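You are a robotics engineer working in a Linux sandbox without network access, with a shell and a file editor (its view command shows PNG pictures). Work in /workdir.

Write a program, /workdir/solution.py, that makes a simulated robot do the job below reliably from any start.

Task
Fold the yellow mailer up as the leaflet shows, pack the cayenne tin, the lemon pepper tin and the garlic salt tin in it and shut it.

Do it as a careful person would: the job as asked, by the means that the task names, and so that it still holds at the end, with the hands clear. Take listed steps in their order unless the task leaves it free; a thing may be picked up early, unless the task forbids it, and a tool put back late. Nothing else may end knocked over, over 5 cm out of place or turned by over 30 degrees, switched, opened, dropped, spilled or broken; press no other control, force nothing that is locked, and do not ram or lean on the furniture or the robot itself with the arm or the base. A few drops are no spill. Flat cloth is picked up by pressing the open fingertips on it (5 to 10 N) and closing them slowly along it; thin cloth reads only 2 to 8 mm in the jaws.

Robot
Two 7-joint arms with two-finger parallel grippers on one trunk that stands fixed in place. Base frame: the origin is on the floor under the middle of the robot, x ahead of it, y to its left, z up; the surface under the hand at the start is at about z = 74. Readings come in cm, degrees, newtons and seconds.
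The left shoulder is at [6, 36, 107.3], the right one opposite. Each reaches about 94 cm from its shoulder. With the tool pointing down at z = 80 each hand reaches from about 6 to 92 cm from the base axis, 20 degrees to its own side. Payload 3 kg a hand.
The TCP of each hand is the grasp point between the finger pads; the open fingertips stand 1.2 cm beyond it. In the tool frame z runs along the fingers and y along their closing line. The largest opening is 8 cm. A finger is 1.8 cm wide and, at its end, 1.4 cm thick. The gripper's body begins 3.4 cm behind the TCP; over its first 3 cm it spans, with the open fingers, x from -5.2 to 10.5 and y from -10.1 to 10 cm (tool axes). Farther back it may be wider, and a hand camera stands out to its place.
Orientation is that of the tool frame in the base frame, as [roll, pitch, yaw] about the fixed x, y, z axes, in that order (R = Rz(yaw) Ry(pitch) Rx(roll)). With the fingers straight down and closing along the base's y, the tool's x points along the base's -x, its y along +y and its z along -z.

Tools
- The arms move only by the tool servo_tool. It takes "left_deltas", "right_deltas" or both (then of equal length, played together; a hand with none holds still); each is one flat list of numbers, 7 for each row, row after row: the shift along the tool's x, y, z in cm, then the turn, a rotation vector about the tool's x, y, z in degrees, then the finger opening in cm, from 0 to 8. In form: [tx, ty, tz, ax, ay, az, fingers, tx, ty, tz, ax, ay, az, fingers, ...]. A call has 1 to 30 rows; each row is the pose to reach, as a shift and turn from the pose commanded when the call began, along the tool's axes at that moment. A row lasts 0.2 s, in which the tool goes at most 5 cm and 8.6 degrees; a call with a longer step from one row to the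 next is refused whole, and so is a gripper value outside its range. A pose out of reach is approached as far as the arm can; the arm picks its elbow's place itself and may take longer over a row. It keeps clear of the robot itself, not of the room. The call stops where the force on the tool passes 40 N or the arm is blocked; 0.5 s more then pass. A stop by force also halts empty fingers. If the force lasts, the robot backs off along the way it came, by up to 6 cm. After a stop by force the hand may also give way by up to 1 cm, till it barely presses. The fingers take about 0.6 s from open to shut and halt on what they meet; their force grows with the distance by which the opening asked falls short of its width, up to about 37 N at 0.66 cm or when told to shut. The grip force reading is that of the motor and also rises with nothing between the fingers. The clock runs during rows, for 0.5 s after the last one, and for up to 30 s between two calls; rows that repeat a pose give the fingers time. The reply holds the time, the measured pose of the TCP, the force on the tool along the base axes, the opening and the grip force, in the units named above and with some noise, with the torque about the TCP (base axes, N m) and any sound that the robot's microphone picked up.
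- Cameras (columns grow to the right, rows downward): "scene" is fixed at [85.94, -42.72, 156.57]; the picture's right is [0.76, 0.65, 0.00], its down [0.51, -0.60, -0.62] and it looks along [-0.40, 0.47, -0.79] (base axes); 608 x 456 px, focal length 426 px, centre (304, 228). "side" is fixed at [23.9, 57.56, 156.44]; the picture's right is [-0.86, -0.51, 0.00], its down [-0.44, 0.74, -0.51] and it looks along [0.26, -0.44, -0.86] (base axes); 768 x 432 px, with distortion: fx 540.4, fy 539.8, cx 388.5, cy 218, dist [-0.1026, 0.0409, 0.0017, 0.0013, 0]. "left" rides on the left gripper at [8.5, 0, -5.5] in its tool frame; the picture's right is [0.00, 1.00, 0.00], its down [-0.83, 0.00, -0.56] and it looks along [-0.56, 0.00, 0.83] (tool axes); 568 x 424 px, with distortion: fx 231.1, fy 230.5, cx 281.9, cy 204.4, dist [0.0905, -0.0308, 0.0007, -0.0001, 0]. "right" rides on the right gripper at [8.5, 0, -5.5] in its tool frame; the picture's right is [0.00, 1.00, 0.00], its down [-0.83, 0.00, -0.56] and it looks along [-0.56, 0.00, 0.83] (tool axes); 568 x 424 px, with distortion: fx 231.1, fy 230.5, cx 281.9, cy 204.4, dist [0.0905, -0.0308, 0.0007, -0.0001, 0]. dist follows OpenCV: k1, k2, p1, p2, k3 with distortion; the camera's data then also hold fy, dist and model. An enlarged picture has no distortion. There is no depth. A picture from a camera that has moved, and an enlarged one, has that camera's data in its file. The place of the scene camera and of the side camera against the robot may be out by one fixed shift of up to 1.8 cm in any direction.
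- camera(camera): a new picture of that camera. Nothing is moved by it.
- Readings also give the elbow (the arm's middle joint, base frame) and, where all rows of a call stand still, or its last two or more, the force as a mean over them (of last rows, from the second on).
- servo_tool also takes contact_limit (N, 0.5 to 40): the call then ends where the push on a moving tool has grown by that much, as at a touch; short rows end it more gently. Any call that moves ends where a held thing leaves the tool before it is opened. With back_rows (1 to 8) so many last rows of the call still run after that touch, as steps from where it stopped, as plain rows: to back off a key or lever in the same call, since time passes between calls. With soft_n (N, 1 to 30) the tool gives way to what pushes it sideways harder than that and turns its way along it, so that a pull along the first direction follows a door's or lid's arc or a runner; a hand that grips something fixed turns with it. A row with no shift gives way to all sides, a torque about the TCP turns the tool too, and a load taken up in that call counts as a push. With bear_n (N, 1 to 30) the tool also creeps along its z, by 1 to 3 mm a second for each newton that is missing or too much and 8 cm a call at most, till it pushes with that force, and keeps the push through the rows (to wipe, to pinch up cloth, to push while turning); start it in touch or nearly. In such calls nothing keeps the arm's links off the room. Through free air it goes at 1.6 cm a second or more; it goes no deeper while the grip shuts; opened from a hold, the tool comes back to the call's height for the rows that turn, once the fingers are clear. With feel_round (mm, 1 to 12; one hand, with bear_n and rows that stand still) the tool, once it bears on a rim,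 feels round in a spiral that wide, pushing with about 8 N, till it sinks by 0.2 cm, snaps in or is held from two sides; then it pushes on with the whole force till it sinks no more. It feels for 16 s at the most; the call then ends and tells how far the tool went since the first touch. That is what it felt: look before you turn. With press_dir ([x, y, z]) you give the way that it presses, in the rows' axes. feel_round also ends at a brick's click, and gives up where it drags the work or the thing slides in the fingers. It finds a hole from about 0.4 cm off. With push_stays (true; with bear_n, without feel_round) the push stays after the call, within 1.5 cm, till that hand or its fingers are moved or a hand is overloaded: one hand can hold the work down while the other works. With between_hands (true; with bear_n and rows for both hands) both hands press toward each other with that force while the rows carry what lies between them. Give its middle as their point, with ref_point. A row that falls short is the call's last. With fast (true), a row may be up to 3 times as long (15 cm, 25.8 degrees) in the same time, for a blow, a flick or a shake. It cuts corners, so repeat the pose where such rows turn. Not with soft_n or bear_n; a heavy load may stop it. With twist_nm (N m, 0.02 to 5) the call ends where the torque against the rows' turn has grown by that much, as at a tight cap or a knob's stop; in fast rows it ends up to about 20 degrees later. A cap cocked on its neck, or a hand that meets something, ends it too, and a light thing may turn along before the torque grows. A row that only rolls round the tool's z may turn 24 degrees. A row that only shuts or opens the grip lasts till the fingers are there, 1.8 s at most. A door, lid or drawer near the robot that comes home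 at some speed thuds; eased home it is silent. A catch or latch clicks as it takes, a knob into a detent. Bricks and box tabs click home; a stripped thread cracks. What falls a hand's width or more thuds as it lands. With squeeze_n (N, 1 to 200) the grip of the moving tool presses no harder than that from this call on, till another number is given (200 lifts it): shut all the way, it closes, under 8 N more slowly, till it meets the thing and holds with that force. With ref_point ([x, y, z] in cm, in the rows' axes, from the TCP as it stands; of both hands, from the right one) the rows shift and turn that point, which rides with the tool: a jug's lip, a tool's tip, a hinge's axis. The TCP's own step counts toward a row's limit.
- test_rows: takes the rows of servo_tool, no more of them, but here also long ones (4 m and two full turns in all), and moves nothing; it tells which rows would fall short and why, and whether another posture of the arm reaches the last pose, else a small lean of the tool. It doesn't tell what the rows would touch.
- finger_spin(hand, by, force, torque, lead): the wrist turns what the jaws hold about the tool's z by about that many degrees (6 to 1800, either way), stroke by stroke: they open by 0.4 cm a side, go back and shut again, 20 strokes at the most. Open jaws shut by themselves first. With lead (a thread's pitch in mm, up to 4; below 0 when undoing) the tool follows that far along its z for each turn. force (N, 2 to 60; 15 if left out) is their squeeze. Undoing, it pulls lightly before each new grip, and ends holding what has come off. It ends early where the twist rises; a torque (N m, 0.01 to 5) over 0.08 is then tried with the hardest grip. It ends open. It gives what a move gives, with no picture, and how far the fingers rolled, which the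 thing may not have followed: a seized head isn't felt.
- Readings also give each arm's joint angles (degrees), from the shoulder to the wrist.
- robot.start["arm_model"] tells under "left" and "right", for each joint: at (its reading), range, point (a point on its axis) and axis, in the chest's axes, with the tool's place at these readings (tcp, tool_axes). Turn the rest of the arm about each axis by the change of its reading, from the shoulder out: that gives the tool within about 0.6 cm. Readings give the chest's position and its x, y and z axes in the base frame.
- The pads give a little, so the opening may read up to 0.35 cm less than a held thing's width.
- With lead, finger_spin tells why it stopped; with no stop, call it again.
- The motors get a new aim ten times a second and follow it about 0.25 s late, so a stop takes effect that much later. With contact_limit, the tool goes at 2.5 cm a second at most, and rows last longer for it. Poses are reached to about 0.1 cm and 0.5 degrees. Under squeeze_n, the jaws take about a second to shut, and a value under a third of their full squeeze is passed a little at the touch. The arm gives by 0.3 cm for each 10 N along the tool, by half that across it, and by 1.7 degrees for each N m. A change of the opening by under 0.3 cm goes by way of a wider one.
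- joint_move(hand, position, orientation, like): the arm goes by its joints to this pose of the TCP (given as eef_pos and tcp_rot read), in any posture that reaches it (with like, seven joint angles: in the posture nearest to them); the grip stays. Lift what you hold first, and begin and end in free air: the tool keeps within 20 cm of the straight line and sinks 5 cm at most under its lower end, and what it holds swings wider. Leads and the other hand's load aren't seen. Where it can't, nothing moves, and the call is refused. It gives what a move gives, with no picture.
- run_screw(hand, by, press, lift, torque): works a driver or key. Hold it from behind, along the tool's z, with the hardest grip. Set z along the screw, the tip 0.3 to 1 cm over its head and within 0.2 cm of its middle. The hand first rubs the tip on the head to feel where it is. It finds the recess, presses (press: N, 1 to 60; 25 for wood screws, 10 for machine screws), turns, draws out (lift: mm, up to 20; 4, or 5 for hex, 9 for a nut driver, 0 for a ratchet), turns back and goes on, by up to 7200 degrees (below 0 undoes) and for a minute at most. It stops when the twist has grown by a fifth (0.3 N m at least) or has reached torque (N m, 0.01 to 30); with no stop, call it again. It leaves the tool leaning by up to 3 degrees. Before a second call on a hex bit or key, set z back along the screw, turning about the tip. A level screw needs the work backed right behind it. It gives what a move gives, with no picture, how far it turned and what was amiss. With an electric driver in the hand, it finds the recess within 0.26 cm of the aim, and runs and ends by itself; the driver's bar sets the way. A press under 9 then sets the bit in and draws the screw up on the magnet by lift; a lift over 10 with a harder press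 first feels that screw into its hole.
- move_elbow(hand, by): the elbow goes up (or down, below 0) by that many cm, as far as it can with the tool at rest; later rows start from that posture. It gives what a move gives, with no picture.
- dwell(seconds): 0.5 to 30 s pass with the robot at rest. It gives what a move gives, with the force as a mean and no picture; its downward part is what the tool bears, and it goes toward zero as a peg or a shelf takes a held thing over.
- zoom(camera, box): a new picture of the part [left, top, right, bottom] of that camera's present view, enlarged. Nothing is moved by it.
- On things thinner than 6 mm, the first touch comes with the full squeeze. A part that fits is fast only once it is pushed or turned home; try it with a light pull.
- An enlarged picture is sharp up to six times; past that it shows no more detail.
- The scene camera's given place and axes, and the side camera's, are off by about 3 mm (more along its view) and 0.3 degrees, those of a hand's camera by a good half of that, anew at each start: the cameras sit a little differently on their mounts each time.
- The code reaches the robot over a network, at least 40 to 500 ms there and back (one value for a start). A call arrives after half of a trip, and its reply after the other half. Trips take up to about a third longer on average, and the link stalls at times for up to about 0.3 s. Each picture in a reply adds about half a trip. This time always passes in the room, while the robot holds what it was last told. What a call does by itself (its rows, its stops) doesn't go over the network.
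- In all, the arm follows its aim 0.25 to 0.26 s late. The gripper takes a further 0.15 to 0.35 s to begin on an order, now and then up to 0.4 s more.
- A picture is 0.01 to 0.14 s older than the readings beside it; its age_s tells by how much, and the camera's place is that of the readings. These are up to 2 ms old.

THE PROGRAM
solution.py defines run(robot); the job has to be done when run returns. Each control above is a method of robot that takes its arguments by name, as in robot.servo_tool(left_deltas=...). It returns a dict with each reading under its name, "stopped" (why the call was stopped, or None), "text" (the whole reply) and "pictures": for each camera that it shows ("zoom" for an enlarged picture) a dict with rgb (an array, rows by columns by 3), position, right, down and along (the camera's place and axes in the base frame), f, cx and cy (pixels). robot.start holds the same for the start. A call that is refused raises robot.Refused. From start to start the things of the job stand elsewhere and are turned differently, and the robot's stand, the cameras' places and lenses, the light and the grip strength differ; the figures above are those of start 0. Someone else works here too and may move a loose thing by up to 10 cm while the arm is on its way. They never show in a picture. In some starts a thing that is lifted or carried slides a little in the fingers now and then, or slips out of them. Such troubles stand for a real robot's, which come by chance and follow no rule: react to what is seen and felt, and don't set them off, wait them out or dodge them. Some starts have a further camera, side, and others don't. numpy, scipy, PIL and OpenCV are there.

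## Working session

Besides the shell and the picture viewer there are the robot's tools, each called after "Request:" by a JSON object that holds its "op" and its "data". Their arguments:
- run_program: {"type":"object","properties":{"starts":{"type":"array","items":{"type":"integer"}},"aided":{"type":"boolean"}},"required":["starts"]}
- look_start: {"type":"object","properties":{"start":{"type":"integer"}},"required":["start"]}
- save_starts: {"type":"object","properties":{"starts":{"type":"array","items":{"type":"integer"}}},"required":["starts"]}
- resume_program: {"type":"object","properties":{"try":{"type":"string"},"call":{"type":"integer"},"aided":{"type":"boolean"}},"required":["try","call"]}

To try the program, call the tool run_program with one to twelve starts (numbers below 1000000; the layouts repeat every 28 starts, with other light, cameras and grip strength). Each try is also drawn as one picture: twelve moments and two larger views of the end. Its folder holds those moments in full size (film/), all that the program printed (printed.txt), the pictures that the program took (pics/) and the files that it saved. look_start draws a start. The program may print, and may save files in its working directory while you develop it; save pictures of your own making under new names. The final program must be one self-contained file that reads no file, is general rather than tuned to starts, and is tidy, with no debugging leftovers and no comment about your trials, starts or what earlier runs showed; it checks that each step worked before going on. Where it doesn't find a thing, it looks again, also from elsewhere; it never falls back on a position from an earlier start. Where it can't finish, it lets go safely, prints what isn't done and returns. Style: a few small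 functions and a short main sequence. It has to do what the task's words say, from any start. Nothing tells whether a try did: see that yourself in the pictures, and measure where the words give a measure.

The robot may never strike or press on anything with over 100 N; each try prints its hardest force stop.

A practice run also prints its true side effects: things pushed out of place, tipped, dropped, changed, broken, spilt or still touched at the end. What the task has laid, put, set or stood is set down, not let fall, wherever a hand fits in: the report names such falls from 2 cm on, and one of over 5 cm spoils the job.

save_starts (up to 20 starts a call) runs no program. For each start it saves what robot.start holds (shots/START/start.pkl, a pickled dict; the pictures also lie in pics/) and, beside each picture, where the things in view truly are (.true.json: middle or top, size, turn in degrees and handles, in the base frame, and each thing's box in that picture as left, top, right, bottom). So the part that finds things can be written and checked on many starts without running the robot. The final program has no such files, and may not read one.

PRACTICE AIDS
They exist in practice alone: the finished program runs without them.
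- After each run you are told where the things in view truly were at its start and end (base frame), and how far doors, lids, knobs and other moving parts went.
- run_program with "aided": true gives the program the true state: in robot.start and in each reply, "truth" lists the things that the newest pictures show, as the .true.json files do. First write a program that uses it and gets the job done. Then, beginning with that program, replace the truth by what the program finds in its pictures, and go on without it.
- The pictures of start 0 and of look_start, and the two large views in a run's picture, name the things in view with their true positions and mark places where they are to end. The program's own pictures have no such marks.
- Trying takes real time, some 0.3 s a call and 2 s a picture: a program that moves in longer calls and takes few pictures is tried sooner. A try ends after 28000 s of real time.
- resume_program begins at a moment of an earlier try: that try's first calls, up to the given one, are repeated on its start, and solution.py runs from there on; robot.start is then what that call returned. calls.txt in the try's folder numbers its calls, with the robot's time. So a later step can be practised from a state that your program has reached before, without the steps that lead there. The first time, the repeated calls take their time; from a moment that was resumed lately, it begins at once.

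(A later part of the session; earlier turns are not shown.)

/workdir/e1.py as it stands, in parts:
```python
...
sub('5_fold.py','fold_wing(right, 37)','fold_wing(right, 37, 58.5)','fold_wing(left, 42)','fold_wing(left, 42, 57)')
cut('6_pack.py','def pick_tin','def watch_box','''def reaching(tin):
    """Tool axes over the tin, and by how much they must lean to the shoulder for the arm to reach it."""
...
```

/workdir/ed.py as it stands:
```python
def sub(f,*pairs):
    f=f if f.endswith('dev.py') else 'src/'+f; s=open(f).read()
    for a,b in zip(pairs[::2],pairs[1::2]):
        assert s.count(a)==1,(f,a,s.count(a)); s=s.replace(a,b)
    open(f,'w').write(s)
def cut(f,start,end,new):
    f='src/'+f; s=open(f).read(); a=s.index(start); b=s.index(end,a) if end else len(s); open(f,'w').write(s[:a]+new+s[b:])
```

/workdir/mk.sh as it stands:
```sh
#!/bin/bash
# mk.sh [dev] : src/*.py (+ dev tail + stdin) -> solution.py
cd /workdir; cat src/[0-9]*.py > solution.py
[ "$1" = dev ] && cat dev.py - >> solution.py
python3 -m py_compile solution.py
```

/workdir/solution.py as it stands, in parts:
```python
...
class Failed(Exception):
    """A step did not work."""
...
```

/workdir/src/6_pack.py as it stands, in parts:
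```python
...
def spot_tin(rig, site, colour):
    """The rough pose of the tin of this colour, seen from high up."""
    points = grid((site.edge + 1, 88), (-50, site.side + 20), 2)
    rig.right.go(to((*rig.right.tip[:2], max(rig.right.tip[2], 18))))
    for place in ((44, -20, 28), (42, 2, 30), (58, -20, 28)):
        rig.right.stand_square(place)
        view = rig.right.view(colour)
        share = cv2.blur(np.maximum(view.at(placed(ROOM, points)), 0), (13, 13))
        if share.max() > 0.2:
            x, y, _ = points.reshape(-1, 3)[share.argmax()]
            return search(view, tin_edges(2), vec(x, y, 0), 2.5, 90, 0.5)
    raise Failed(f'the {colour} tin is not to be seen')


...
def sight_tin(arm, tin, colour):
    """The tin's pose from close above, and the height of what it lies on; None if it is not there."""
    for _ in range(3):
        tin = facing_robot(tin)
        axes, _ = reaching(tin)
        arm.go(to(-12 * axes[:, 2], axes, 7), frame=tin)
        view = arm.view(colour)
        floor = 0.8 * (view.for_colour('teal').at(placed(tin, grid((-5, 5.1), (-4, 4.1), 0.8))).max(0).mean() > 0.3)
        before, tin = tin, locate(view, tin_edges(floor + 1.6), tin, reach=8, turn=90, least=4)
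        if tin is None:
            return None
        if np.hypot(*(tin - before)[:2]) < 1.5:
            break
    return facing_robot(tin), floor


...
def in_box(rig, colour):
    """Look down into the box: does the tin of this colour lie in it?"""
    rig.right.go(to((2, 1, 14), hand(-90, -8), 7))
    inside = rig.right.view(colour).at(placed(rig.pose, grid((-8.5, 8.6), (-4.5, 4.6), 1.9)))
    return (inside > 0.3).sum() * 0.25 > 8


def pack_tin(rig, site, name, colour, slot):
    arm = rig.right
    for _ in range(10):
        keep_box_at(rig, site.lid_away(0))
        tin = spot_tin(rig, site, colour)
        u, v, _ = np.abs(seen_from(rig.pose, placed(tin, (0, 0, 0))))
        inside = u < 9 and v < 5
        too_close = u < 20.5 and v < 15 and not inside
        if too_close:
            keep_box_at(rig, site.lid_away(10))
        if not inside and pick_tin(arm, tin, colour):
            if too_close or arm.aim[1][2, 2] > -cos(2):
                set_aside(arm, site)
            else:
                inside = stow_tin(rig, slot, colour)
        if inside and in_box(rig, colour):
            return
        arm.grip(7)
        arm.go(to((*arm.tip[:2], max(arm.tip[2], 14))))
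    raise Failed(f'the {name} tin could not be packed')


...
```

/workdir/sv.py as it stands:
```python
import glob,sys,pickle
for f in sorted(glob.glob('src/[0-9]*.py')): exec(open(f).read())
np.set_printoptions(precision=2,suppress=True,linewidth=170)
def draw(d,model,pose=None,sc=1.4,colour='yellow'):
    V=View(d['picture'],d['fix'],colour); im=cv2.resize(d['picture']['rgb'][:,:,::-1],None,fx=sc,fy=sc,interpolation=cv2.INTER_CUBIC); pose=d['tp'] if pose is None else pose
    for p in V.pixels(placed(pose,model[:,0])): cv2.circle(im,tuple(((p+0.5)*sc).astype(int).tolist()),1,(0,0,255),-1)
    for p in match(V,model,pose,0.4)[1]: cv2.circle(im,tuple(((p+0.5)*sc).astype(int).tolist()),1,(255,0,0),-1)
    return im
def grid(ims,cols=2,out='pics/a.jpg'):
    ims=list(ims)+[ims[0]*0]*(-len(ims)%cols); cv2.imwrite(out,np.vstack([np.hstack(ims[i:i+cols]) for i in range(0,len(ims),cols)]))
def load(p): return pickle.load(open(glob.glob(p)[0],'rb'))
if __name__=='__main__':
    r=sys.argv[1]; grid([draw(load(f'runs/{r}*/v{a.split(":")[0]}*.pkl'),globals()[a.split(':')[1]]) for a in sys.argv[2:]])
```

Request:
{"op": "run_program", "data": {"starts": [58,61,63,67,71,76], "aided": true}}

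```text
start 58: the program ran to its end; ended at 637 s after 328 calls; force stops 0; side effects: none; picture: runs/099_start58/film.png
truly, at the start (base frame, cm): yellow mailer middle [58.0, 17.5, 74.1], turned -17.0 degrees; cayenne tin middle [67.7, -23.8, 75.6], turned 36.0 degrees; yellow mailer inside top [58.1, 17.9, 74.3], turned -17.0 degrees; lemon pepper tin middle [63.0, -16.7, 75.6], turned 31.0 degrees; garlic salt tin middle [58.3, -9.5, 75.6], turned 37.0 degrees; small teal board middle [63.0, -16.7, 74.4], turned 33.0 degrees; yellow mailer back wall middle [60.3, 25.3, 74.1], turned to -0.0 degrees (shut 90.0, open 0.0); yellow mailer lid middle [62.6, 32.8, 74.1], turned to -0.0 degrees (shut 90.0, open 0.0); yellow mailer right back ear middle [71.5, 21.7, 74.1], turned to 0.0 degrees (shut 90.0, open 0.0); yellow mailer right lid wing middle [73.0, 29.7, 74.1], turned to 0.0 degrees (shut 90.0, open 0.0); yellow mailer leaflet middle [88.7, 25.4, 87.3], turned -79.0 degrees; yellow mailer left back ear middle [49.1, 28.5, 74.1], turned to 0.0 degrees (shut 90.0, open 0.0); yellow mailer right outer wall middle [70.2, 13.8, 74.1], turned to -0.0 degrees (shut 90.0, open 0.0); yellow mailer left lid wing middle [52.3, 36.0, 74.1], turned to 0.0 degrees (shut 90.0, open 0.0); yellow mailer tuck flap middle [64.9, 40.1, 74.1], turned to -0.0 degrees (shut 90.0, open 0.0); yellow mailer right wall top middle [73.3, 12.8, 74.1], turned to -0.0 degrees (shut 90.0, open 0.0)
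truly, at the end (base frame, cm): yellow mailer middle [48.4, 21.6, 74.1], turned -90.0 degrees; cayenne tin middle [49.3, 17.2, 76.8], turned -1.0 degrees; yellow mailer inside top [48.8, 21.6, 74.3], turned -90.0 degrees; lemon pepper tin middle [47.3, 16.8, 75.1], turned -1.0 degrees; garlic salt tin middle [58.3, -9.5, 75.6], turned 37.0 degrees; yellow mailer left wall top middle [48.5, 31.2, 80.1], turned to 86.1 degrees (shut 90.0, open 0.0); yellow mailer left lid wing middle [55.7, 30.2, 85.3], turned to 92.1 degrees (shut 90.0, open 0.0); yellow mailer left front ear middle [45.2, 31.2, 77.2], turned to 89.4 degrees (shut 90.0, open 0.0); yellow mailer left outer wall middle [48.5, 31.5, 77.1], turned to 89.5 degrees (shut 90.0, open 0.0); yellow mailer left inner wall middle [48.5, 30.8, 77.2], turned to 93.2 degrees (shut 90.0, open 0.0); yellow mailer left back ear middle [51.7, 31.1, 77.2], turned to 89.4 degrees (shut 90.0, open 0.0); small teal board middle [63.0, -16.7, 74.4], turned 33.0 degrees; yellow mailer front wall middle [42.9, 21.7, 77.1], turned to 82.9 degrees (shut 90.0, open 0.0); yellow mailer tuck flap middle [59.9, 21.5, 90.5], turned to 46.8 degrees (shut 90.0, open 0.0); yellow mailer lid middle [57.3, 21.6, 84.0], turned to -30.6 degrees (shut 90.0, open 0.0); yellow mailer back wall middle [53.9, 21.6, 77.1], turned to 83.2 degrees (shut 90.0, open 0.0)
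truly, parts that move: yellow mailer back wall turns from 90 (shut) to 0 (open) degrees: -0 at the start, -0 to 144.7 on the way, 83.2 at the end; yellow mailer lid turns from 90 (shut) to 0 (open) degrees: -0 at the start, -57.1 to 29.8 on the way, -30.6 at the end; yellow mailer right back ear turns from 90 (shut) to 0 (open) degrees: 0 at the start, -23.1 to 144.8 on the way, 89.4 at the end; yellow mailer right lid wing turns from 90 (shut) to 0 (open) degrees: 0 at the start, 0 to 169.3 on the way, 89.2 at the end; yellow mailer left back ear turns from 90 (shut) to 0 (open) degrees: 0 at the start, -23.1 to 142.1 on the way, 89.4 at the end; yellow mailer right outer wall turns from 90 (shut) to 0 (open) degrees: -0 at the start, -0 to 90.6 on the way, 89.5 at the end; yellow mailer left lid wing turns from 90 (shut) to 0 (open) degrees: 0 at the start, -1.5 to 171 on the way, 92.1 at the end; yellow mailer tuck flap turns from 90 (shut) to 0 (open) degrees: -0 at the start, -0.7 to 92.8 on the way, 46.8 at the end
HALT 326 the green tin is not to be seen
elbow (-37.14, 'watch_box') raised 10

start 61: the program ran to its end; ended at 647 s after 307 calls; force stops 0; side effects: none; picture: runs/099_start61/film.png
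truly, at the start (base frame, cm): yellow mailer middle [43.6, 19.5, 74.1], turned -26.0 degrees; cayenne tin middle [39.0, -8.6, 75.6], turned -139.0 degrees; yellow mailer inside top [43.8, 19.8, 74.3], turned -26.0 degrees; lemon pepper tin middle [44.2, -15.3, 75.6], turned -144.0 degrees; garlic salt tin middle [49.4, -22.0, 75.6], turned -138.0 degrees; yellow mailer back wall middle [47.2, 26.8, 74.1], turned to -0.0 degrees (shut 90.0, open 0.0); yellow mailer right outer wall middle [55.2, 13.9, 74.1], turned to -0.0 degrees (shut 90.0, open 0.0); yellow mailer right back ear middle [57.7, 21.5, 74.1], turned to 0.0 degrees (shut 90.0, open 0.0); yellow mailer right wall top middle [58.1, 12.4, 74.1], turned to -0.0 degrees (shut 90.0, open 0.0); yellow mailer front wall middle [40.1, 12.2, 74.1], turned to 0.0 degrees (shut 90.0, open 0.0); yellow mailer right front ear middle [50.7, 7.2, 74.1], turned to -0.0 degrees (shut 90.0, open 0.0); small teal board middle [44.2, -15.3, 74.4], turned -142.0 degrees; yellow mailer right inner wall middle [61.0, 11.0, 74.1], turned to -0.0 degrees (shut 90.0, open 0.0); yellow mailer lid middle [50.7, 33.9, 74.1], turned to -0.0 degrees (shut 90.0, open 0.0); yellow mailer right lid wing middle [60.4, 29.2, 74.1], turned to 0.0 degrees (shut 90.0, open 0.0); yellow mailer left back ear middle [36.6, 31.8, 74.1], turned to 0.0 degrees (shut 90.0, open 0.0)
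truly, at the end (base frame, cm): yellow mailer middle [45.9, 21.4, 74.1], turned -90.0 degrees; cayenne tin middle [46.7, 16.9, 76.8], turned 178.0 degrees; yellow mailer inside top [46.3, 21.4, 74.3], turned -90.0 degrees; lemon pepper tin middle [44.8, 16.7, 75.1], turned -179.0 degrees; garlic salt tin middle [49.4, -22.0, 75.6], turned -138.0 degrees; yellow mailer left wall top middle [45.9, 31.0, 80.1], turned to 87.4 degrees (shut 90.0, open 0.0); yellow mailer left lid wing middle [53.1, 30.0, 85.3], turned to 93.8 degrees (shut 90.0, open 0.0); yellow mailer left front ear middle [42.7, 31.0, 77.2], turned to 89.4 degrees (shut 90.0, open 0.0); yellow mailer left outer wall middle [45.9, 31.3, 77.1], turned to 89.5 degrees (shut 90.0, open 0.0); yellow mailer left inner wall middle [45.9, 30.6, 77.2], turned to 91.9 degrees (shut 90.0, open 0.0); yellow mailer left back ear middle [49.2, 30.9, 77.2], turned to 89.4 degrees (shut 90.0, open 0.0); yellow mailer front wall middle [40.4, 21.5, 77.1], turned to 83.2 degrees (shut 90.0, open 0.0); yellow mailer tuck flap middle [57.3, 21.4, 90.5], turned to 47.2 degrees (shut 90.0, open 0.0); yellow mailer lid middle [54.8, 21.4, 84.0], turned to -30.6 degrees (shut 90.0, open 0.0); small teal board middle [44.2, -15.3, 74.4], turned -142.0 degrees; yellow mailer back wall middle [51.4, 21.4, 77.1], turned to 83.3 degrees (shut 90.0, open 0.0)
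truly, parts that move: yellow mailer back wall turns from 90 (shut) to 0 (open) degrees: -0 at the start, -0 to 143.9 on the way, 83.3 at the end; yellow mailer right outer wall turns from 90 (shut) to 0 (open) degrees: -0 at the start, -0 to 90.7 on the way, 89.5 at the end; yellow mailer right back ear turns from 90 (shut) to 0 (open) degrees: 0 at the start, -20.9 to 143 on the way, 89.4 at the end; yellow mailer right wall top turns from 90 (shut) to 0 (open) degrees: -0 at the start, -0 to 92.7 on the way, 86.7 at the end; yellow mailer front wall turns from 90 (shut) to 0 (open) degrees: 0 at the start, 0 to 96.7 on the way, 83.2 at the end; yellow mailer right front ear turns from 90 (shut) to 0 (open) degrees: -0 at the start, -0 to 171.7 on the way, 89.4 at the end; yellow mailer right inner wall turns from 90 (shut) to 0 (open) degrees: -0 at the start, -0 to 110.1 on the way, 92.6 at the end; yellow mailer lid turns from 90 (shut) to 0 (open) degrees: -0 at the start, -56.9 to 29.9 on the way, -30.6 at the end
HALT 305 the green tin is not to be seen
elbow (-37.32, 'watch_box') raised 9

start 63: the program ran to its end; ended at 634 s after 318 calls; force stops 0; side effects: none; picture: runs/099_start63/film.png
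truly, at the start (base frame, cm): yellow mailer middle [56.6, 24.3, 74.1], turned 163.0 degrees; cayenne tin middle [73.3, -22.4, 75.6], turned 61.0 degrees; yellow mailer inside top [56.5, 23.9, 74.3], turned 163.0 degrees; lemon pepper tin middle [66.2, -17.9, 75.6], turned 56.0 degrees; garlic salt tin middle [59.0, -13.3, 75.6], turned 62.0 degrees; small teal board middle [66.2, -17.9, 74.4], turned 58.0 degrees; yellow mailer front wall middle [59.0, 32.0, 74.1], turned to 0.0 degrees (shut 90.0, open 0.0); yellow mailer back wall middle [54.3, 16.5, 74.1], turned to -0.0 degrees (shut 90.0, open 0.0); yellow mailer left front ear middle [70.2, 28.4, 74.1], turned to -0.0 degrees (shut 90.0, open 0.0); yellow mailer right front ear middle [47.8, 35.3, 74.1], turned to -0.0 degrees (shut 90.0, open 0.0); yellow mailer left outer wall middle [68.9, 20.5, 74.1], turned to -0.0 degrees (shut 90.0, open 0.0); yellow mailer right outer wall middle [44.4, 28.0, 74.1], turned to -0.0 degrees (shut 90.0, open 0.0); yellow mailer left wall top middle [72.0, 19.5, 74.1], turned to -0.0 degrees (shut 90.0, open 0.0); yellow mailer right wall top middle [41.3, 29.0, 74.1], turned to -0.0 degrees (shut 90.0, open 0.0); yellow mailer left back ear middle [65.5, 13.2, 74.1], turned to 0.0 degrees (shut 90.0, open 0.0); yellow mailer right back ear middle [43.1, 20.1, 74.1], turned to 0.0 degrees (shut 90.0, open 0.0)
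truly, at the end (base frame, cm): yellow mailer middle [49.7, 21.4, 74.1], turned -91.0 degrees; cayenne tin middle [50.1, 17.2, 76.8], turned 2.0 degrees; yellow mailer inside top [50.1, 21.4, 74.3], turned -91.0 degrees; lemon pepper tin middle [48.6, 16.5, 75.1], turned -4.0 degrees; garlic salt tin middle [59.0, -13.3, 75.6], turned 62.0 degrees; yellow mailer left wall top middle [49.9, 30.9, 80.1], turned to 80.4 degrees (shut 90.0, open 0.0); yellow mailer left front ear middle [46.7, 31.0, 77.2], turned to 89.4 degrees (shut 90.0, open 0.0); yellow mailer left lid wing middle [57.2, 29.9, 85.3], turned to 90.8 degrees (shut 90.0, open 0.0); yellow mailer left outer wall middle [50.0, 31.2, 77.1], turned to 89.5 degrees (shut 90.0, open 0.0); yellow mailer left inner wall middle [49.9, 30.5, 77.3], turned to 98.8 degrees (shut 90.0, open 0.0); yellow mailer left back ear middle [53.2, 30.8, 77.2], turned to 89.4 degrees (shut 90.0, open 0.0); small teal board middle [66.2, -17.9, 74.4], turned 58.0 degrees; yellow mailer front wall middle [44.3, 21.5, 77.1], turned to 83.9 degrees (shut 90.0, open 0.0); yellow mailer lid middle [58.7, 21.2, 83.9], turned to -31.5 degrees (shut 90.0, open 0.0); yellow mailer tuck flap middle [61.3, 21.1, 90.4], turned to 47.1 degrees (shut 90.0, open 0.0); yellow mailer back wall middle [55.2, 21.3, 77.1], turned to 83.2 degrees (shut 90.0, open 0.0)
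truly, parts that move: yellow mailer front wall turns from 90 (shut) to 0 (open) degrees: 0 at the start, 0 to 96.6 on the way, 83.9 at the end; yellow mailer back wall turns from 90 (shut) to 0 (open) degrees: -0 at the start, -0 to 144.6 on the way, 83.2 at the end; yellow mailer left front ear turns from 90 (shut) to 0 (open) degrees: -0 at the start, -0 to 168.4 on the way, 89.4 at the end; yellow mailer right front ear turns from 90 (shut) to 0 (open) degrees: -0 at the start, -0 to 172 on the way, 89.4 at the end; yellow mailer left outer wall turns from 90 (shut) to 0 (open) degrees: -0 at the start, -0 to 90.4 on the way, 89.5 at the end; yellow mailer right outer wall turns from 90 (shut) to 0 (open) degrees: -0 at the start, -0 to 90.5 on the way, 89.5 at the end; yellow mailer left wall top turns from 90 (shut) to 0 (open) degrees: -0 at the start, -0 to 82.1 on the way, 80.4 at the end; yellow mailer right wall top turns from 90 (shut) to 0 (open) degrees: -0 at the start, -0 to 90.9 on the way, 84.7 at the end
HALT 316 the green tin is not to be seen
elbow (-37.21, 'watch_box') raised 8

start 67: the program ran to its end; ended at 759 s after 341 calls; force stops 1, the hardest at 40 N; side effects: tin pepper was dropped, not set down; lemon pepper tin was let fall 7 cm into its place; picture: runs/099_start67/film.png
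truly, at the start (base frame, cm): yellow mailer middle [51.6, 11.5, 74.1], turned -37.0 degrees; cayenne tin middle [66.5, -32.8, 75.6], turned 1.0 degrees; yellow mailer inside top [51.8, 11.8, 74.3], turned -37.0 degrees; lemon pepper tin middle [66.8, -24.3, 75.6], turned -4.0 degrees; garlic salt tin middle [67.1, -15.8, 75.6], turned 2.0 degrees; yellow mailer back wall middle [56.5, 18.0, 74.1], turned to -0.0 degrees (shut 90.0, open 0.0); yellow mailer lid middle [61.3, 24.3, 74.1], turned to -0.0 degrees (shut 90.0, open 0.0); yellow mailer right back ear middle [65.8, 10.7, 74.1], turned to 0.0 degrees (shut 90.0, open 0.0); yellow mailer right lid wing middle [70.0, 17.7, 74.1], turned to 0.0 degrees (shut 90.0, open 0.0); yellow mailer tuck flap middle [65.9, 30.3, 74.1], turned to -0.0 degrees (shut 90.0, open 0.0); yellow mailer right outer wall middle [61.8, 3.8, 74.1], turned to -0.0 degrees (shut 90.0, open 0.0); yellow mailer left lid wing middle [52.7, 30.9, 74.1], turned to 0.0 degrees (shut 90.0, open 0.0); yellow mailer left back ear middle [47.1, 24.9, 74.1], turned to 0.0 degrees (shut 90.0, open 0.0); yellow mailer leaflet middle [85.1, 23.6, 87.3], turned -82.0 degrees; yellow mailer right wall top middle [64.4, 1.8, 74.1], turned to -0.0 degrees (shut 90.0, open 0.0); yellow mailer front wall middle [46.7, 5.1, 74.1], turned to 0.0 degrees (shut 90.0, open 0.0)
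truly, at the end (base frame, cm): yellow mailer middle [50.1, 22.3, 74.1], turned -90.0 degrees; cayenne tin middle [50.6, 17.0, 75.1], turned 1.0 degrees; yellow mailer inside top [50.5, 22.3, 74.3], turned -90.0 degrees; lemon pepper tin middle [50.3, -0.8, 74.8], turned -24.0 degrees; garlic salt tin middle [67.1, -15.8, 75.6], turned 2.0 degrees; yellow mailer left wall top middle [50.1, 31.8, 80.1], turned to 82.1 degrees (shut 90.0, open 0.0); yellow mailer left front ear middle [46.8, 31.8, 77.2], turned to 89.4 degrees (shut 90.0, open 0.0); yellow mailer left lid wing middle [57.3, 30.9, 85.3], turned to 92.6 degrees (shut 90.0, open 0.0); yellow mailer left outer wall middle [50.1, 32.1, 77.1], turned to 89.5 degrees (shut 90.0, open 0.0); yellow mailer left inner wall middle [50.1, 31.4, 77.3], turned to 97.1 degrees (shut 90.0, open 0.0); yellow mailer front wall middle [44.6, 22.3, 77.1], turned to 82.9 degrees (shut 90.0, open 0.0); small teal board middle [66.8, -24.3, 74.4], turned -2.0 degrees; yellow mailer tuck flap middle [61.5, 22.3, 90.5], turned to 46.8 degrees (shut 90.0, open 0.0); yellow mailer lid middle [59.0, 22.3, 84.0], turned to -30.2 degrees (shut 90.0, open 0.0); yellow mailer back wall middle [55.6, 22.3, 77.1], turned to 83.1 degrees (shut 90.0, open 0.0); yellow mailer right lid wing middle [57.3, 13.7, 85.3], turned to 93.0 degrees (shut 90.0, open 0.0)
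truly, parts that move: yellow mailer back wall turns from 90 (shut) to 0 (open) degrees: -0 at the start, -0 to 141.2 on the way, 83.1 at the end; yellow mailer lid turns from 90 (shut) to 0 (open) degrees: -0 at the start, -54.5 to 29.9 on the way, -30.2 at the end; yellow mailer right back ear turns from 90 (shut) to 0 (open) degrees: 0 at the start, -13.3 to 142.3 on the way, 89.4 at the end; yellow mailer right lid wing turns from 90 (shut) to 0 (open) degrees: 0 at the start, 0 to 172 on the way, 93 at the end; yellow mailer tuck flap turns from 90 (shut) to 0 (open) degrees: -0 at the start, -0 to 91.6 on the way, 46.8 at the end; yellow mailer right outer wall turns from 90 (shut) to 0 (open) degrees: -0 at the start, -0 to 90.7 on the way, 89.5 at the end; yellow mailer left lid wing turns from 90 (shut) to 0 (open) degrees: 0 at the start, -1.5 to 167.9 on the way, 92.6 at the end; yellow mailer left back ear turns from 90 (shut) to 0 (open) degrees: 0 at the start, -13.3 to 142.5 on the way, 89.4 at the end
HALT 339 the green tin is not to be seen
elbow (-37.34, 'watch_box') raised 6

start 71: the program ran to its end; ended at 808 s after 437 calls; force stops 0; side effects: tin garlic was dropped, not set down; garlic salt tin was let fall 5 cm into its place; picture: runs/099_start71/film.png
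truly, at the start (base frame, cm): yellow mailer middle [59.5, 17.6, 74.1], turned -27.0 degrees; cayenne tin middle [49.4, -32.9, 75.6], turned 12.0 degrees; yellow mailer inside top [59.7, 18.0, 74.3], turned -27.0 degrees; lemon pepper tin middle [48.0, -24.5, 75.6], turned 7.0 degrees; garlic salt tin middle [46.6, -16.1, 75.6], turned 13.0 degrees; yellow mailer back wall middle [63.1, 24.9, 74.1], turned to -0.0 degrees (shut 90.0, open 0.0); yellow mailer lid middle [66.7, 32.0, 74.1], turned to -0.0 degrees (shut 90.0, open 0.0); yellow mailer left back ear middle [52.6, 30.0, 74.1], turned to 0.0 degrees (shut 90.0, open 0.0); yellow mailer left lid wing middle [57.0, 36.9, 74.1], turned to 0.0 degrees (shut 90.0, open 0.0); yellow mailer right back ear middle [73.6, 19.5, 74.1], turned to 0.0 degrees (shut 90.0, open 0.0); yellow mailer left outer wall middle [48.1, 23.4, 74.1], turned to -0.0 degrees (shut 90.0, open 0.0); yellow mailer right lid wing middle [76.4, 27.1, 74.1], turned to 0.0 degrees (shut 90.0, open 0.0); yellow mailer tuck flap middle [70.1, 38.8, 74.1], turned to -0.0 degrees (shut 90.0, open 0.0); small teal board middle [48.0, -24.5, 74.4], turned 9.0 degrees; yellow mailer front wall middle [55.9, 10.4, 74.1], turned to 0.0 degrees (shut 90.0, open 0.0); yellow mailer right outer wall middle [70.9, 11.9, 74.1], turned to -0.0 degrees (shut 90.0, open 0.0)
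truly, at the end (base frame, cm): yellow mailer middle [49.7, 21.1, 74.1], turned -90.0 degrees; yellow mailer inside top [50.1, 21.1, 74.3], turned -90.0 degrees; lemon pepper tin middle [50.0, 26.1, 75.1], turned 0.0 degrees; garlic salt tin middle [50.7, 14.8, 76.6], turned 0.0 degrees; yellow mailer right wall top middle [49.8, 11.6, 80.0], turned to 93.6 degrees (shut 90.0, open 0.0); yellow mailer left wall top middle [49.7, 30.7, 80.1], turned to 86.3 degrees (shut 90.0, open 0.0); yellow mailer right front ear middle [46.6, 11.6, 77.2], turned to 89.4 degrees (shut 90.0, open 0.0); yellow mailer right outer wall middle [49.8, 11.3, 77.1], turned to 89.5 degrees (shut 90.0, open 0.0); yellow mailer left front ear middle [46.5, 30.6, 77.2], turned to 89.4 degrees (shut 90.0, open 0.0); yellow mailer right lid wing middle [49.9, 12.4, 77.7], turned to 88.9 degrees (shut 90.0, open 0.0); yellow mailer right inner wall middle [49.8, 12.0, 77.1], turned to 85.7 degrees (shut 90.0, open 0.0); yellow mailer left outer wall middle [49.7, 31.0, 77.1], turned to 89.5 degrees (shut 90.0, open 0.0); yellow mailer left inner wall middle [49.7, 30.3, 77.2], turned to 93.0 degrees (shut 90.0, open 0.0); yellow mailer left lid wing middle [49.8, 29.8, 77.7], turned to 91.8 degrees (shut 90.0, open 0.0); yellow mailer right back ear middle [52.6, 11.6, 76.9], turned to 89.5 degrees (shut 90.0, open 0.0); yellow mailer left back ear middle [52.5, 30.7, 76.9], turned to 89.5 degrees (shut 90.0, open 0.0)
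truly, parts that move: yellow mailer back wall turns from 90 (shut) to 0 (open) degrees: -0 at the start, -0 to 143.6 on the way, 91.3 at the end; yellow mailer lid turns from 90 (shut) to 0 (open) degrees: -0 at the start, -56.7 to 90.8 on the way, 90.8 at the end; yellow mailer left back ear turns from 90 (shut) to 0 (open) degrees: 0 at the start, -20 to 143.4 on the way, 89.5 at the end; yellow mailer left lid wing turns from 90 (shut) to 0 (open) degrees: 0 at the start, -1.5 to 169.1 on the way, 91.8 at the end; yellow mailer right back ear turns from 90 (shut) to 0 (open) degrees: 0 at the start, -20 to 143 on the way, 89.5 at the end; yellow mailer left outer wall turns from 90 (shut) to 0 (open) degrees: -0 at the start, -0.2 to 90.4 on the way, 89.5 at the end; yellow mailer right lid wing turns from 90 (shut) to 0 (open) degrees: 0 at the start, 0 to 172 on the way, 88.9 at the end; yellow mailer tuck flap turns from 90 (shut) to 0 (open) degrees: -0 at the start, -0.5 to 112.5 on the way, 88.6 at the end
DONE 806.0
elbow (-37.26, 'watch_box') raised 7

start 76: the program ran to its end; ended at 587 s after 314 calls; force stops 0; side effects: none; picture: runs/099_start76/film.png
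truly, at the start (base frame, cm): yellow mailer middle [50.7, 22.7, 74.1], turned -105.0 degrees; cayenne tin middle [54.2, -14.0, 75.6], turned -122.0 degrees; yellow mailer inside top [51.1, 22.6, 74.3], turned -105.0 degrees; lemon pepper tin middle [61.1, -18.9, 75.6], turned -127.0 degrees; garlic salt tin middle [68.0, -23.8, 75.6], turned -121.0 degrees; small teal board middle [61.1, -18.9, 74.4], turned -125.0 degrees; yellow mailer back wall middle [58.5, 20.5, 74.1], turned to -0.0 degrees (shut 90.0, open 0.0); yellow mailer left back ear middle [61.5, 31.9, 74.1], turned to 0.0 degrees (shut 90.0, open 0.0); yellow mailer lid middle [66.2, 18.4, 74.1], turned to -0.0 degrees (shut 90.0, open 0.0); yellow mailer left outer wall middle [54.1, 35.0, 74.1], turned to -0.0 degrees (shut 90.0, open 0.0); yellow mailer left lid wing middle [69.1, 28.9, 74.1], turned to 0.0 degrees (shut 90.0, open 0.0); yellow mailer left wall top middle [55.0, 38.2, 74.1], turned to -0.0 degrees (shut 90.0, open 0.0); yellow mailer front wall middle [42.9, 24.8, 74.1], turned to 0.0 degrees (shut 90.0, open 0.0); yellow mailer right back ear middle [55.3, 9.2, 74.1], turned to 0.0 degrees (shut 90.0, open 0.0); yellow mailer left front ear middle [46.1, 36.1, 74.1], turned to -0.0 degrees (shut 90.0, open 0.0); yellow mailer left inner wall middle [55.8, 41.3, 74.1], turned to -0.0 degrees (shut 90.0, open 0.0)
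truly, at the end (base frame, cm): yellow mailer middle [49.8, 21.0, 74.1], turned -91.0 degrees; cayenne tin middle [49.9, 17.0, 76.8], turned -179.0 degrees; yellow mailer inside top [50.2, 21.0, 74.3], turned -91.0 degrees; lemon pepper tin middle [48.8, 16.0, 75.1], turned 177.0 degrees; garlic salt tin middle [68.0, -23.8, 75.6], turned -121.0 degrees; yellow mailer left wall top middle [49.9, 30.5, 80.1], turned to 87.2 degrees (shut 90.0, open 0.0); yellow mailer left front ear middle [46.7, 30.5, 77.1], turned to 89.4 degrees (shut 90.0, open 0.0); yellow mailer left lid wing middle [57.0, 29.5, 85.3], turned to 93.2 degrees (shut 90.0, open 0.0); yellow mailer left outer wall middle [49.9, 30.8, 77.1], turned to 89.5 degrees (shut 90.0, open 0.0); yellow mailer left inner wall middle [49.9, 30.1, 77.2], turned to 92.1 degrees (shut 90.0, open 0.0); yellow mailer left back ear middle [53.1, 30.4, 77.2], turned to 89.4 degrees (shut 90.0, open 0.0); small teal board middle [61.1, -18.9, 74.4], turned -125.0 degrees; yellow mailer front wall middle [44.4, 21.0, 77.1], turned to 85.0 degrees (shut 90.0, open 0.0); yellow mailer lid middle [58.6, 20.9, 84.0], turned to -31.7 degrees (shut 90.0, open 0.0); yellow mailer tuck flap middle [61.3, 20.9, 90.5], turned to 47.2 degrees (shut 90.0, open 0.0); yellow mailer back wall middle [55.3, 20.9, 77.1], turned to 83.8 degrees (shut 90.0, open 0.0)
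truly, parts that move: yellow mailer back wall turns from 90 (shut) to 0 (open) degrees: -0 at the start, -0.1 to 145.1 on the way, 83.8 at the end; yellow mailer left back ear turns from 90 (shut) to 0 (open) degrees: 0 at the start, -24.3 to 141.5 on the way, 89.4 at the end; yellow mailer lid turns from 90 (shut) to 0 (open) degrees: -0 at the start, -57.5 to 30 on the way, -31.7 at the end; yellow mailer left outer wall turns from 90 (shut) to 0 (open) degrees: -0 at the start, -0.3 to 90.4 on the way, 89.5 at the end; yellow mailer left lid wing turns from 90 (shut) to 0 (open) degrees: 0 at the start, -1.5 to 172 on the way, 93.2 at the end; yellow mailer left wall top turns from 90 (shut) to 0 (open) degrees: -0 at the start, -0 to 90.7 on the way, 87.2 at the end; yellow mailer front wall turns from 90 (shut) to 0 (open) degrees: 0 at the start, 0 to 96.2 on the way, 85 at the end; yellow mailer right back ear turns from 90 (shut) to 0 (open) degrees: 0 at the start, -24.3 to 143.7 on the way, 89.4 at the end
HALT 312 the green tin is not to be seen
elbow (-37.29, 'watch_box') raised 9
```

```bash
cd /workdir; for s in 67 71; do grep -h "DROPPED\|_tin t\|in_box t\|aside t\|take_hold t" runs/099_start$s/log.txt | sed -n '3,$p' | cut -c1-105 | grep -v "spot_tin t=[0-9]* \[[^]]*\] *$"; echo; done; cat > t4.py <<'E'
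from sv import *
f=sorted(glob.glob('runs/099_start67/v*spot_tin.pkl'))[-2]; g=sorted(glob.glob('runs/099_start58/v*in_box.pkl'))[-1]
grid([load(x)['picture']['rgb'][:,:,::-1] for x in (f,g)])
E
python3 t4.py
```

```text
[201] spot_tin t=525 [ 66.5 -33.   -2. ]  c[54.5 16.6  1.6]/91/0 l[46.  16.8  1.6]/86/0 g[37.5 17.1  1.6]
[208] pick_tin t=537 True  c[54.6 16.9  4.8]/91/0
DROPPED red stack c[45.1 17.6  3.3]/91/0
[226] pick_tin t=564 True  c[45.2 17.5  5.1]/91/0
DROPPED red (15, 0.4, 9.5) c[14.7 -0.8  0.8]/88/0
[243] take_hold t=593  riw=94 rwt=87 
[257] pick_tin t=618 True  c[24.8 -0.6  4.9]/88/0
[259] set_aside t=623   
[269] take_hold t=643   
[280] spot_tin t=661 [47.  -3.5 -4. ]  c[25.3 -3.   0.8]/87/0
[286] pick_tin t=672 True  c[25.5 -3.   4.6]/88/0
[295] stow_tin t=687 True  c[5.2 0.5 1.1]/90/0
[297] in_box t=689 True  
[309] pick_tin t=708 True  l[46.7 16.7  4.5]/86/0
DROPPED green (22, 0.4, 4.6) l[22.1  0.2  0.8]/89/0
[326] pick_tin t=737 True  l[22.1  0.1  4.8]/89/0
DROPPED green (10.5, 0.4, 9.5) l[23.1  0.2  0.8]/65/180

[200] spot_tin t=470 [ 49. -33.   8.]  c[55.1 -0.5  1.6]/102/0 l[46.7 -1.9  1.6]/97/0 g[38.3 -3.3  1.6]/1
[206] pick_tin t=479 True  c[55.  -0.5  4.6]/102/0
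DROPPED red stack c[45.8 -1.2  3.3]/103/0
[223] pick_tin t=499 True  c[45.4 -1.3  5. ]/103/0
DROPPED red (15, 0.4, 9.5) c[15.6 -0.1  0.8]/89/0
[240] take_hold t=524   
[254] pick_tin t=546 True  c[25.4 -0.3  4.8]/89/0
[256] set_aside t=549   
[266] take_hold t=565   
[277] spot_tin t=580 [47.  -3.5  2. ]  c[25.2 -3.   0.8]/88/0
[283] pick_tin t=591 True  c[25.2 -3.   4.6]/88/0
[284] stow_tin t=593 False  c[21.9  0.5  0.8]/97/0
[298] pick_tin t=611 True  c[21.8  0.4  4.7]/97/0
[307] stow_tin t=624 True  c[5.2 0.3 1.1]/89/0
[309] in_box t=625 True  
[320] pick_tin t=639 True  l[45.6 -2.4  4.8]/96/0
DROPPED green (22, 0.4, 4.6) l[22.   0.2  0.8]/89/0
[337] pick_tin t=661 True  l[22.   0.2  4.7]/89/0
DROPPED green (10.5, 0.4, 9.5) l[24.2  0.4  0.8]/89/0
[352] pick_tin t=682 True  l[24.2  0.3  4.7]/89/0
[361] stow_tin t=695 True  c[5.4 0.4 1.1]/90/0 l[-4.9  0.2  1.1]/89/0
[363] in_box t=696 True  
[374] pick_tin t=710 True  g[37.8 -3.2  4.8]/103/0
DROPPED blue (5, 0.4, 9.5) g[6.4 0.5 2.8]/90/0
[389] in_box t=729 True  
```

View /workdir/pics/a.jpg

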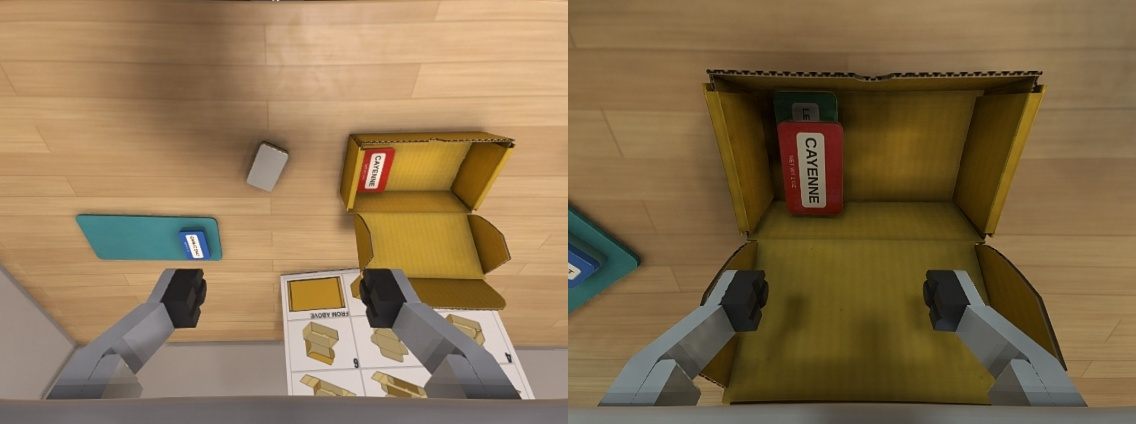

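```bash
cd /workdir && cat > e2.py <<'E'
from ed import *
sub('6_pack.py','''    raise Failed(f'the {colour} tin is not to be seen')
''','''    return None
''','"""The rough pose of the tin of this colour, seen from high up."""','"""The rough pose of the tin of this colour, seen from high up; None if it is not seen."""',
'''* 0.25 > 8''','''* 0.25 > 3''',
'''        tin = spot_tin(rig, site, colour)
        u, v''','''        tin = spot_tin(rig, site, colour)
        if tin is None:
            if in_box(rig, colour):
                return
            raise Failed(f'the {name} tin is not to be seen')
        u, v''')
E
python3 e2.py; ./mk.sh; python3 -m pyflakes solution.py 2>&1 | head; awk 'length>120' solution.py; wc -l solution.py; cp solution.py final_v1.py
```

```text
python3.13: No module named pyflakes
1259 solution.py
```

Request:
{"op": "run_program", "data": {"starts": [114,117,119,120,121,123,126,128,132,133,135,136]}}

```text
start 114: the program ran to its end; ended at 658 s after 316 calls; force stops 0; side effects: none; picture: runs/100_start114/film.png
truly, at the start (base frame, cm): yellow mailer middle [58.0, 17.5, 74.1], turned -17.0 degrees; cayenne tin middle [67.7, -23.8, 75.6], turned 36.0 degrees; yellow mailer inside top [58.1, 17.9, 74.3], turned -17.0 degrees; lemon pepper tin middle [63.0, -16.7, 75.6], turned 31.0 degrees; garlic salt tin middle [58.3, -9.6, 75.6], turned 37.0 degrees; small teal board middle [63.0, -16.7, 74.4], turned 33.0 degrees; yellow mailer back wall middle [60.3, 25.2, 74.1], turned to -0.0 degrees (shut 90.0, open 0.0); yellow mailer left outer wall middle [45.7, 21.2, 74.1], turned to -0.0 degrees (shut 90.0, open 0.0); yellow mailer front wall middle [55.6, 9.8, 74.1], turned to 0.0 degrees (shut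 90.0, open 0.0); yellow mailer left back ear middle [49.1, 28.5, 74.1], turned to 0.0 degrees (shut 90.0, open 0.0); yellow mailer left front ear middle [44.4, 13.3, 74.1], turned to -0.0 degrees (shut 90.0, open 0.0); yellow mailer left wall top middle [42.6, 22.2, 74.1], turned to -0.0 degrees (shut 90.0, open 0.0); yellow mailer left inner wall middle [39.5, 23.1, 74.1], turned to -0.0 degrees (shut 90.0, open 0.0); yellow mailer lid middle [62.7, 32.8, 74.1], turned to -0.0 degrees (shut 90.0, open 0.0); yellow mailer left lid wing middle [52.3, 36.0, 74.1], turned to 0.0 degrees (shut 90.0, open 0.0); yellow mailer right outer wall middle [70.2, 13.7, 74.1], turned to -0.0 degrees (shut 90.0, open 0.0)
truly, at the end (base frame, cm): yellow mailer middle [49.9, 22.2, 74.1], turned -90.0 degrees; cayenne tin middle [50.5, 16.8, 75.1], turned -1.0 degrees; yellow mailer inside top [50.3, 22.2, 74.3], turned -90.0 degrees; lemon pepper tin middle [50.0, 27.3, 75.1], turned 0.0 degrees; garlic salt tin middle [50.4, 22.4, 75.1], turned -1.0 degrees; yellow mailer right wall top middle [49.9, 12.7, 80.0], turned to 93.5 degrees (shut 90.0, open 0.0); yellow mailer left wall top middle [49.9, 31.7, 80.1], turned to 85.5 degrees (shut 90.0, open 0.0); yellow mailer right front ear middle [46.8, 12.7, 77.2], turned to 89.5 degrees (shut 90.0, open 0.0); yellow mailer right outer wall middle [49.9, 12.3, 77.1], turned to 89.5 degrees (shut 90.0, open 0.0); yellow mailer right lid wing middle [50.0, 13.5, 77.7], turned to 91.5 degrees (shut 90.0, open 0.0); yellow mailer right inner wall middle [49.9, 13.0, 77.1], turned to 85.8 degrees (shut 90.0, open 0.0); yellow mailer left front ear middle [46.8, 31.7, 77.2], turned to 89.4 degrees (shut 90.0, open 0.0); yellow mailer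 right back ear middle [52.8, 12.7, 76.9], turned to 89.4 degrees (shut 90.0, open 0.0); yellow mailer left outer wall middle [49.9, 32.0, 77.1], turned to 89.5 degrees (shut 90.0, open 0.0); yellow mailer left inner wall middle [49.9, 31.3, 77.2], turned to 93.8 degrees (shut 90.0, open 0.0); yellow mailer left lid wing middle [50.0, 30.7, 77.7], turned to 94.0 degrees (shut 90.0, open 0.0)
truly, parts that move: yellow mailer back wall turns from 90 (shut) to 0 (open) degrees: -0 at the start, -0 to 143.2 on the way, 91.3 at the end; yellow mailer left outer wall turns from 90 (shut) to 0 (open) degrees: -0 at the start, -0 to 90.4 on the way, 89.5 at the end; yellow mailer front wall turns from 90 (shut) to 0 (open) degrees: 0 at the start, 0 to 96.7 on the way, 84.7 at the end; yellow mailer left back ear turns from 90 (shut) to 0 (open) degrees: 0 at the start, -19 to 144.8 on the way, 89.5 at the end; yellow mailer left front ear turns from 90 (shut) to 0 (open) degrees: -0 at the start, -0 to 162.8 on the way, 89.4 at the end; yellow mailer left wall top turns from 90 (shut) to 0 (open) degrees: -0 at the start, -0 to 89.8 on the way, 85.5 at the end; yellow mailer left inner wall turns from 90 (shut) to 0 (open) degrees: -0 at the start, -0 to 110.2 on the way, 93.8 at the end; yellow mailer lid turns from 90 (shut) to 0 (open) degrees: -0 at the start, -56.9 to 91.4 on the way, 91.3 at the end
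The mailer is folded, packed and shut.

start 117: the program ran to its end; ended at 731 s after 370 calls; force stops 0; side effects: none; picture: runs/100_start117/film.png
truly, at the start (base frame, cm): yellow mailer middle [43.6, 19.5, 74.1], turned -26.0 degrees; cayenne tin middle [39.0, -8.6, 75.6], turned -139.0 degrees; yellow mailer inside top [43.8, 19.8, 74.3], turned -26.0 degrees; lemon pepper tin middle [44.2, -15.3, 75.6], turned -144.0 degrees; garlic salt tin middle [49.4, -22.0, 75.6], turned -138.0 degrees; yellow mailer leaflet middle [78.8, 28.2, 87.3], turned -101.0 degrees; yellow mailer right back ear middle [57.7, 21.5, 74.1], turned to 0.0 degrees (shut 90.0, open 0.0); yellow mailer right lid wing middle [60.4, 29.2, 74.1], turned to 0.0 degrees (shut 90.0, open 0.0); yellow mailer right outer wall middle [55.2, 13.9, 74.1], turned to -0.0 degrees (shut 90.0, open 0.0); yellow mailer right wall top middle [58.1, 12.4, 74.1], turned to -0.0 degrees (shut 90.0, open 0.0); yellow mailer back wall middle [47.2, 26.8, 74.1], turned to -0.0 degrees (shut 90.0, open 0.0); yellow mailer lid middle [50.7, 33.9, 74.1], turned to -0.0 degrees (shut 90.0, open 0.0); yellow mailer right inner wall middle [61.0, 11.0, 74.1], turned to -0.0 degrees (shut 90.0, open 0.0); small teal board middle [44.2, -15.3, 74.4], turned -142.0 degrees; yellow mailer tuck flap middle [54.0, 40.7, 74.1], turned to -0.0 degrees (shut 90.0, open 0.0); yellow mailer right front ear middle [50.7, 7.2, 74.1], turned to -0.0 degrees (shut 90.0, open 0.0)
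truly, at the end (base frame, cm): yellow mailer middle [46.6, 21.9, 74.1], turned -90.0 degrees; cayenne tin middle [46.7, 16.6, 75.1], turned 179.0 degrees; yellow mailer inside top [47.0, 21.9, 74.3], turned -90.0 degrees; lemon pepper tin middle [46.8, 27.3, 75.1], turned -180.0 degrees; garlic salt tin middle [46.7, 22.1, 75.1], turned 179.0 degrees; yellow mailer right wall top middle [46.6, 12.4, 80.0], turned to 93.3 degrees (shut 90.0, open 0.0); yellow mailer left wall top middle [46.6, 31.4, 80.1], turned to 86.2 degrees (shut 90.0, open 0.0); yellow mailer right front ear middle [43.4, 12.4, 77.2], turned to 89.4 degrees (shut 90.0, open 0.0); yellow mailer right outer wall middle [46.6, 12.1, 77.1], turned to 89.6 degrees (shut 90.0, open 0.0); yellow mailer left front ear middle [43.4, 31.4, 77.2], turned to 89.4 degrees (shut 90.0, open 0.0); yellow mailer right lid wing middle [46.7, 13.3, 77.7], turned to 92.2 degrees (shut 90.0, open 0.0); yellow mailer right inner wall middle [46.6, 12.8, 77.1], turned to 86.0 degrees (shut 90.0, open 0.0); yellow mailer left outer wall middle [46.6, 31.8, 77.1], turned to 89.5 degrees (shut 90.0, open 0.0); yellow mailer right back ear middle [49.4, 12.4, 76.9], turned to 89.5 degrees (shut 90.0, open 0.0); yellow mailer left inner wall middle [46.6, 31.1, 77.2], turned to 93.1 degrees (shut 90.0, open 0.0); yellow mailer left lid wing middle [46.7, 30.5, 77.7], turned to 93.1 degrees (shut 90.0, open 0.0)
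truly, parts that move: yellow mailer right back ear turns from 90 (shut) to 0 (open) degrees: 0 at the start, -21.1 to 141.5 on the way, 89.5 at the end; yellow mailer right lid wing turns from 90 (shut) to 0 (open) degrees: 0 at the start, 0 to 172 on the way, 92.2 at the end; yellow mailer right outer wall turns from 90 (shut) to 0 (open) degrees: -0 at the start, -0 to 90.5 on the way, 89.6 at the end; yellow mailer right wall top turns from 90 (shut) to 0 (open) degrees: -0 at the start, -0 to 94 on the way, 93.3 at the end; yellow mailer back wall turns from 90 (shut) to 0 (open) degrees: -0 at the start, -0 to 144 on the way, 91.3 at the end; yellow mailer lid turns from 90 (shut) to 0 (open) degrees: -0 at the start, -56.6 to 91.4 on the way, 91.3 at the end; yellow mailer right inner wall turns from 90 (shut) to 0 (open) degrees: -0 at the start, -0 to 109.3 on the way, 86 at the end; yellow mailer tuck flap turns from 90 (shut) to 0 (open) degrees: -0 at the start, -0 to 109 on the way, 88.1 at the end
The mailer is folded, packed and shut.

start 119: the program ran to its end; ended at 786 s after 340 calls; force stops 1, the hardest at 40 N; side effects: none; picture: runs/100_start119/film.png
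truly, at the start (base frame, cm): yellow mailer middle [56.7, 24.2, 74.1], turned 163.0 degrees; cayenne tin middle [73.3, -22.4, 75.6], turned 61.0 degrees; yellow mailer inside top [56.5, 23.9, 74.3], turned 163.0 degrees; lemon pepper tin middle [66.1, -17.9, 75.6], turned 56.0 degrees; garlic salt tin middle [59.0, -13.4, 75.6], turned 62.0 degrees; yellow mailer right outer wall middle [44.4, 28.0, 74.1], turned to -0.0 degrees (shut 90.0, open 0.0); yellow mailer back wall middle [54.3, 16.5, 74.1], turned to -0.0 degrees (shut 90.0, open 0.0); yellow mailer right back ear middle [43.1, 20.1, 74.1], turned to 0.0 degrees (shut 90.0, open 0.0); yellow mailer front wall middle [59.0, 32.0, 74.1], turned to 0.0 degrees (shut 90.0, open 0.0); yellow mailer right front ear middle [47.8, 35.3, 74.1], turned to -0.0 degrees (shut 90.0, open 0.0); yellow mailer right wall top middle [41.3, 29.0, 74.1], turned to -0.0 degrees (shut 90.0, open 0.0); yellow mailer right inner wall middle [38.2, 29.9, 74.1], turned to -0.0 degrees (shut 90.0, open 0.0); yellow mailer right lid wing middle [41.6, 12.1, 74.1], turned to 0.0 degrees (shut 90.0, open 0.0); yellow mailer lid middle [51.9, 8.9, 74.1], turned to -0.0 degrees (shut 90.0, open 0.0); yellow mailer left outer wall middle [68.9, 20.5, 74.1], turned to -0.0 degrees (shut 90.0, open 0.0); yellow mailer left back ear middle [65.5, 13.2, 74.1], turned to 0.0 degrees (shut 90.0, open 0.0)
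truly, at the end (base frame, cm): yellow mailer middle [50.1, 21.1, 74.1], turned -90.0 degrees; cayenne tin middle [50.5, 16.1, 75.1], turned 0.0 degrees; yellow mailer inside top [50.5, 21.1, 74.3], turned -90.0 degrees; lemon pepper tin middle [50.5, 26.3, 75.1], turned 1.0 degrees; garlic salt tin middle [50.5, 21.3, 75.1], turned 0.0 degrees; yellow mailer right wall top middle [50.2, 11.6, 80.0], turned to 91.7 degrees (shut 90.0, open 0.0); yellow mailer left wall top middle [50.0, 30.6, 80.1], turned to 85.5 degrees (shut 90.0, open 0.0); yellow mailer right front ear middle [47.0, 11.6, 77.2], turned to 89.5 degrees (shut 90.0, open 0.0); yellow mailer right outer wall middle [50.2, 11.2, 77.1], turned to 89.5 degrees (shut 90.0, open 0.0); yellow mailer right lid wing middle [50.2, 12.5, 77.8], turned to 92.5 degrees (shut 90.0, open 0.0); yellow mailer left front ear middle [46.8, 30.6, 77.2], turned to 89.4 degrees (shut 90.0, open 0.0); yellow mailer right inner wall middle [50.2, 11.9, 77.2], turned to 87.6 degrees (shut 90.0, open 0.0); yellow mailer left outer wall middle [50.0, 30.9, 77.1], turned to 89.5 degrees (shut 90.0, open 0.0); yellow mailer right back ear middle [53.0, 11.6, 76.9], turned to 89.4 degrees (shut 90.0, open 0.0); yellow mailer left lid wing middle [50.1, 29.7, 77.8], turned to 91.4 degrees (shut 90.0, open 0.0); yellow mailer left inner wall middle [50.0, 30.2, 77.2], turned to 93.8 degrees (shut 90.0, open 0.0)
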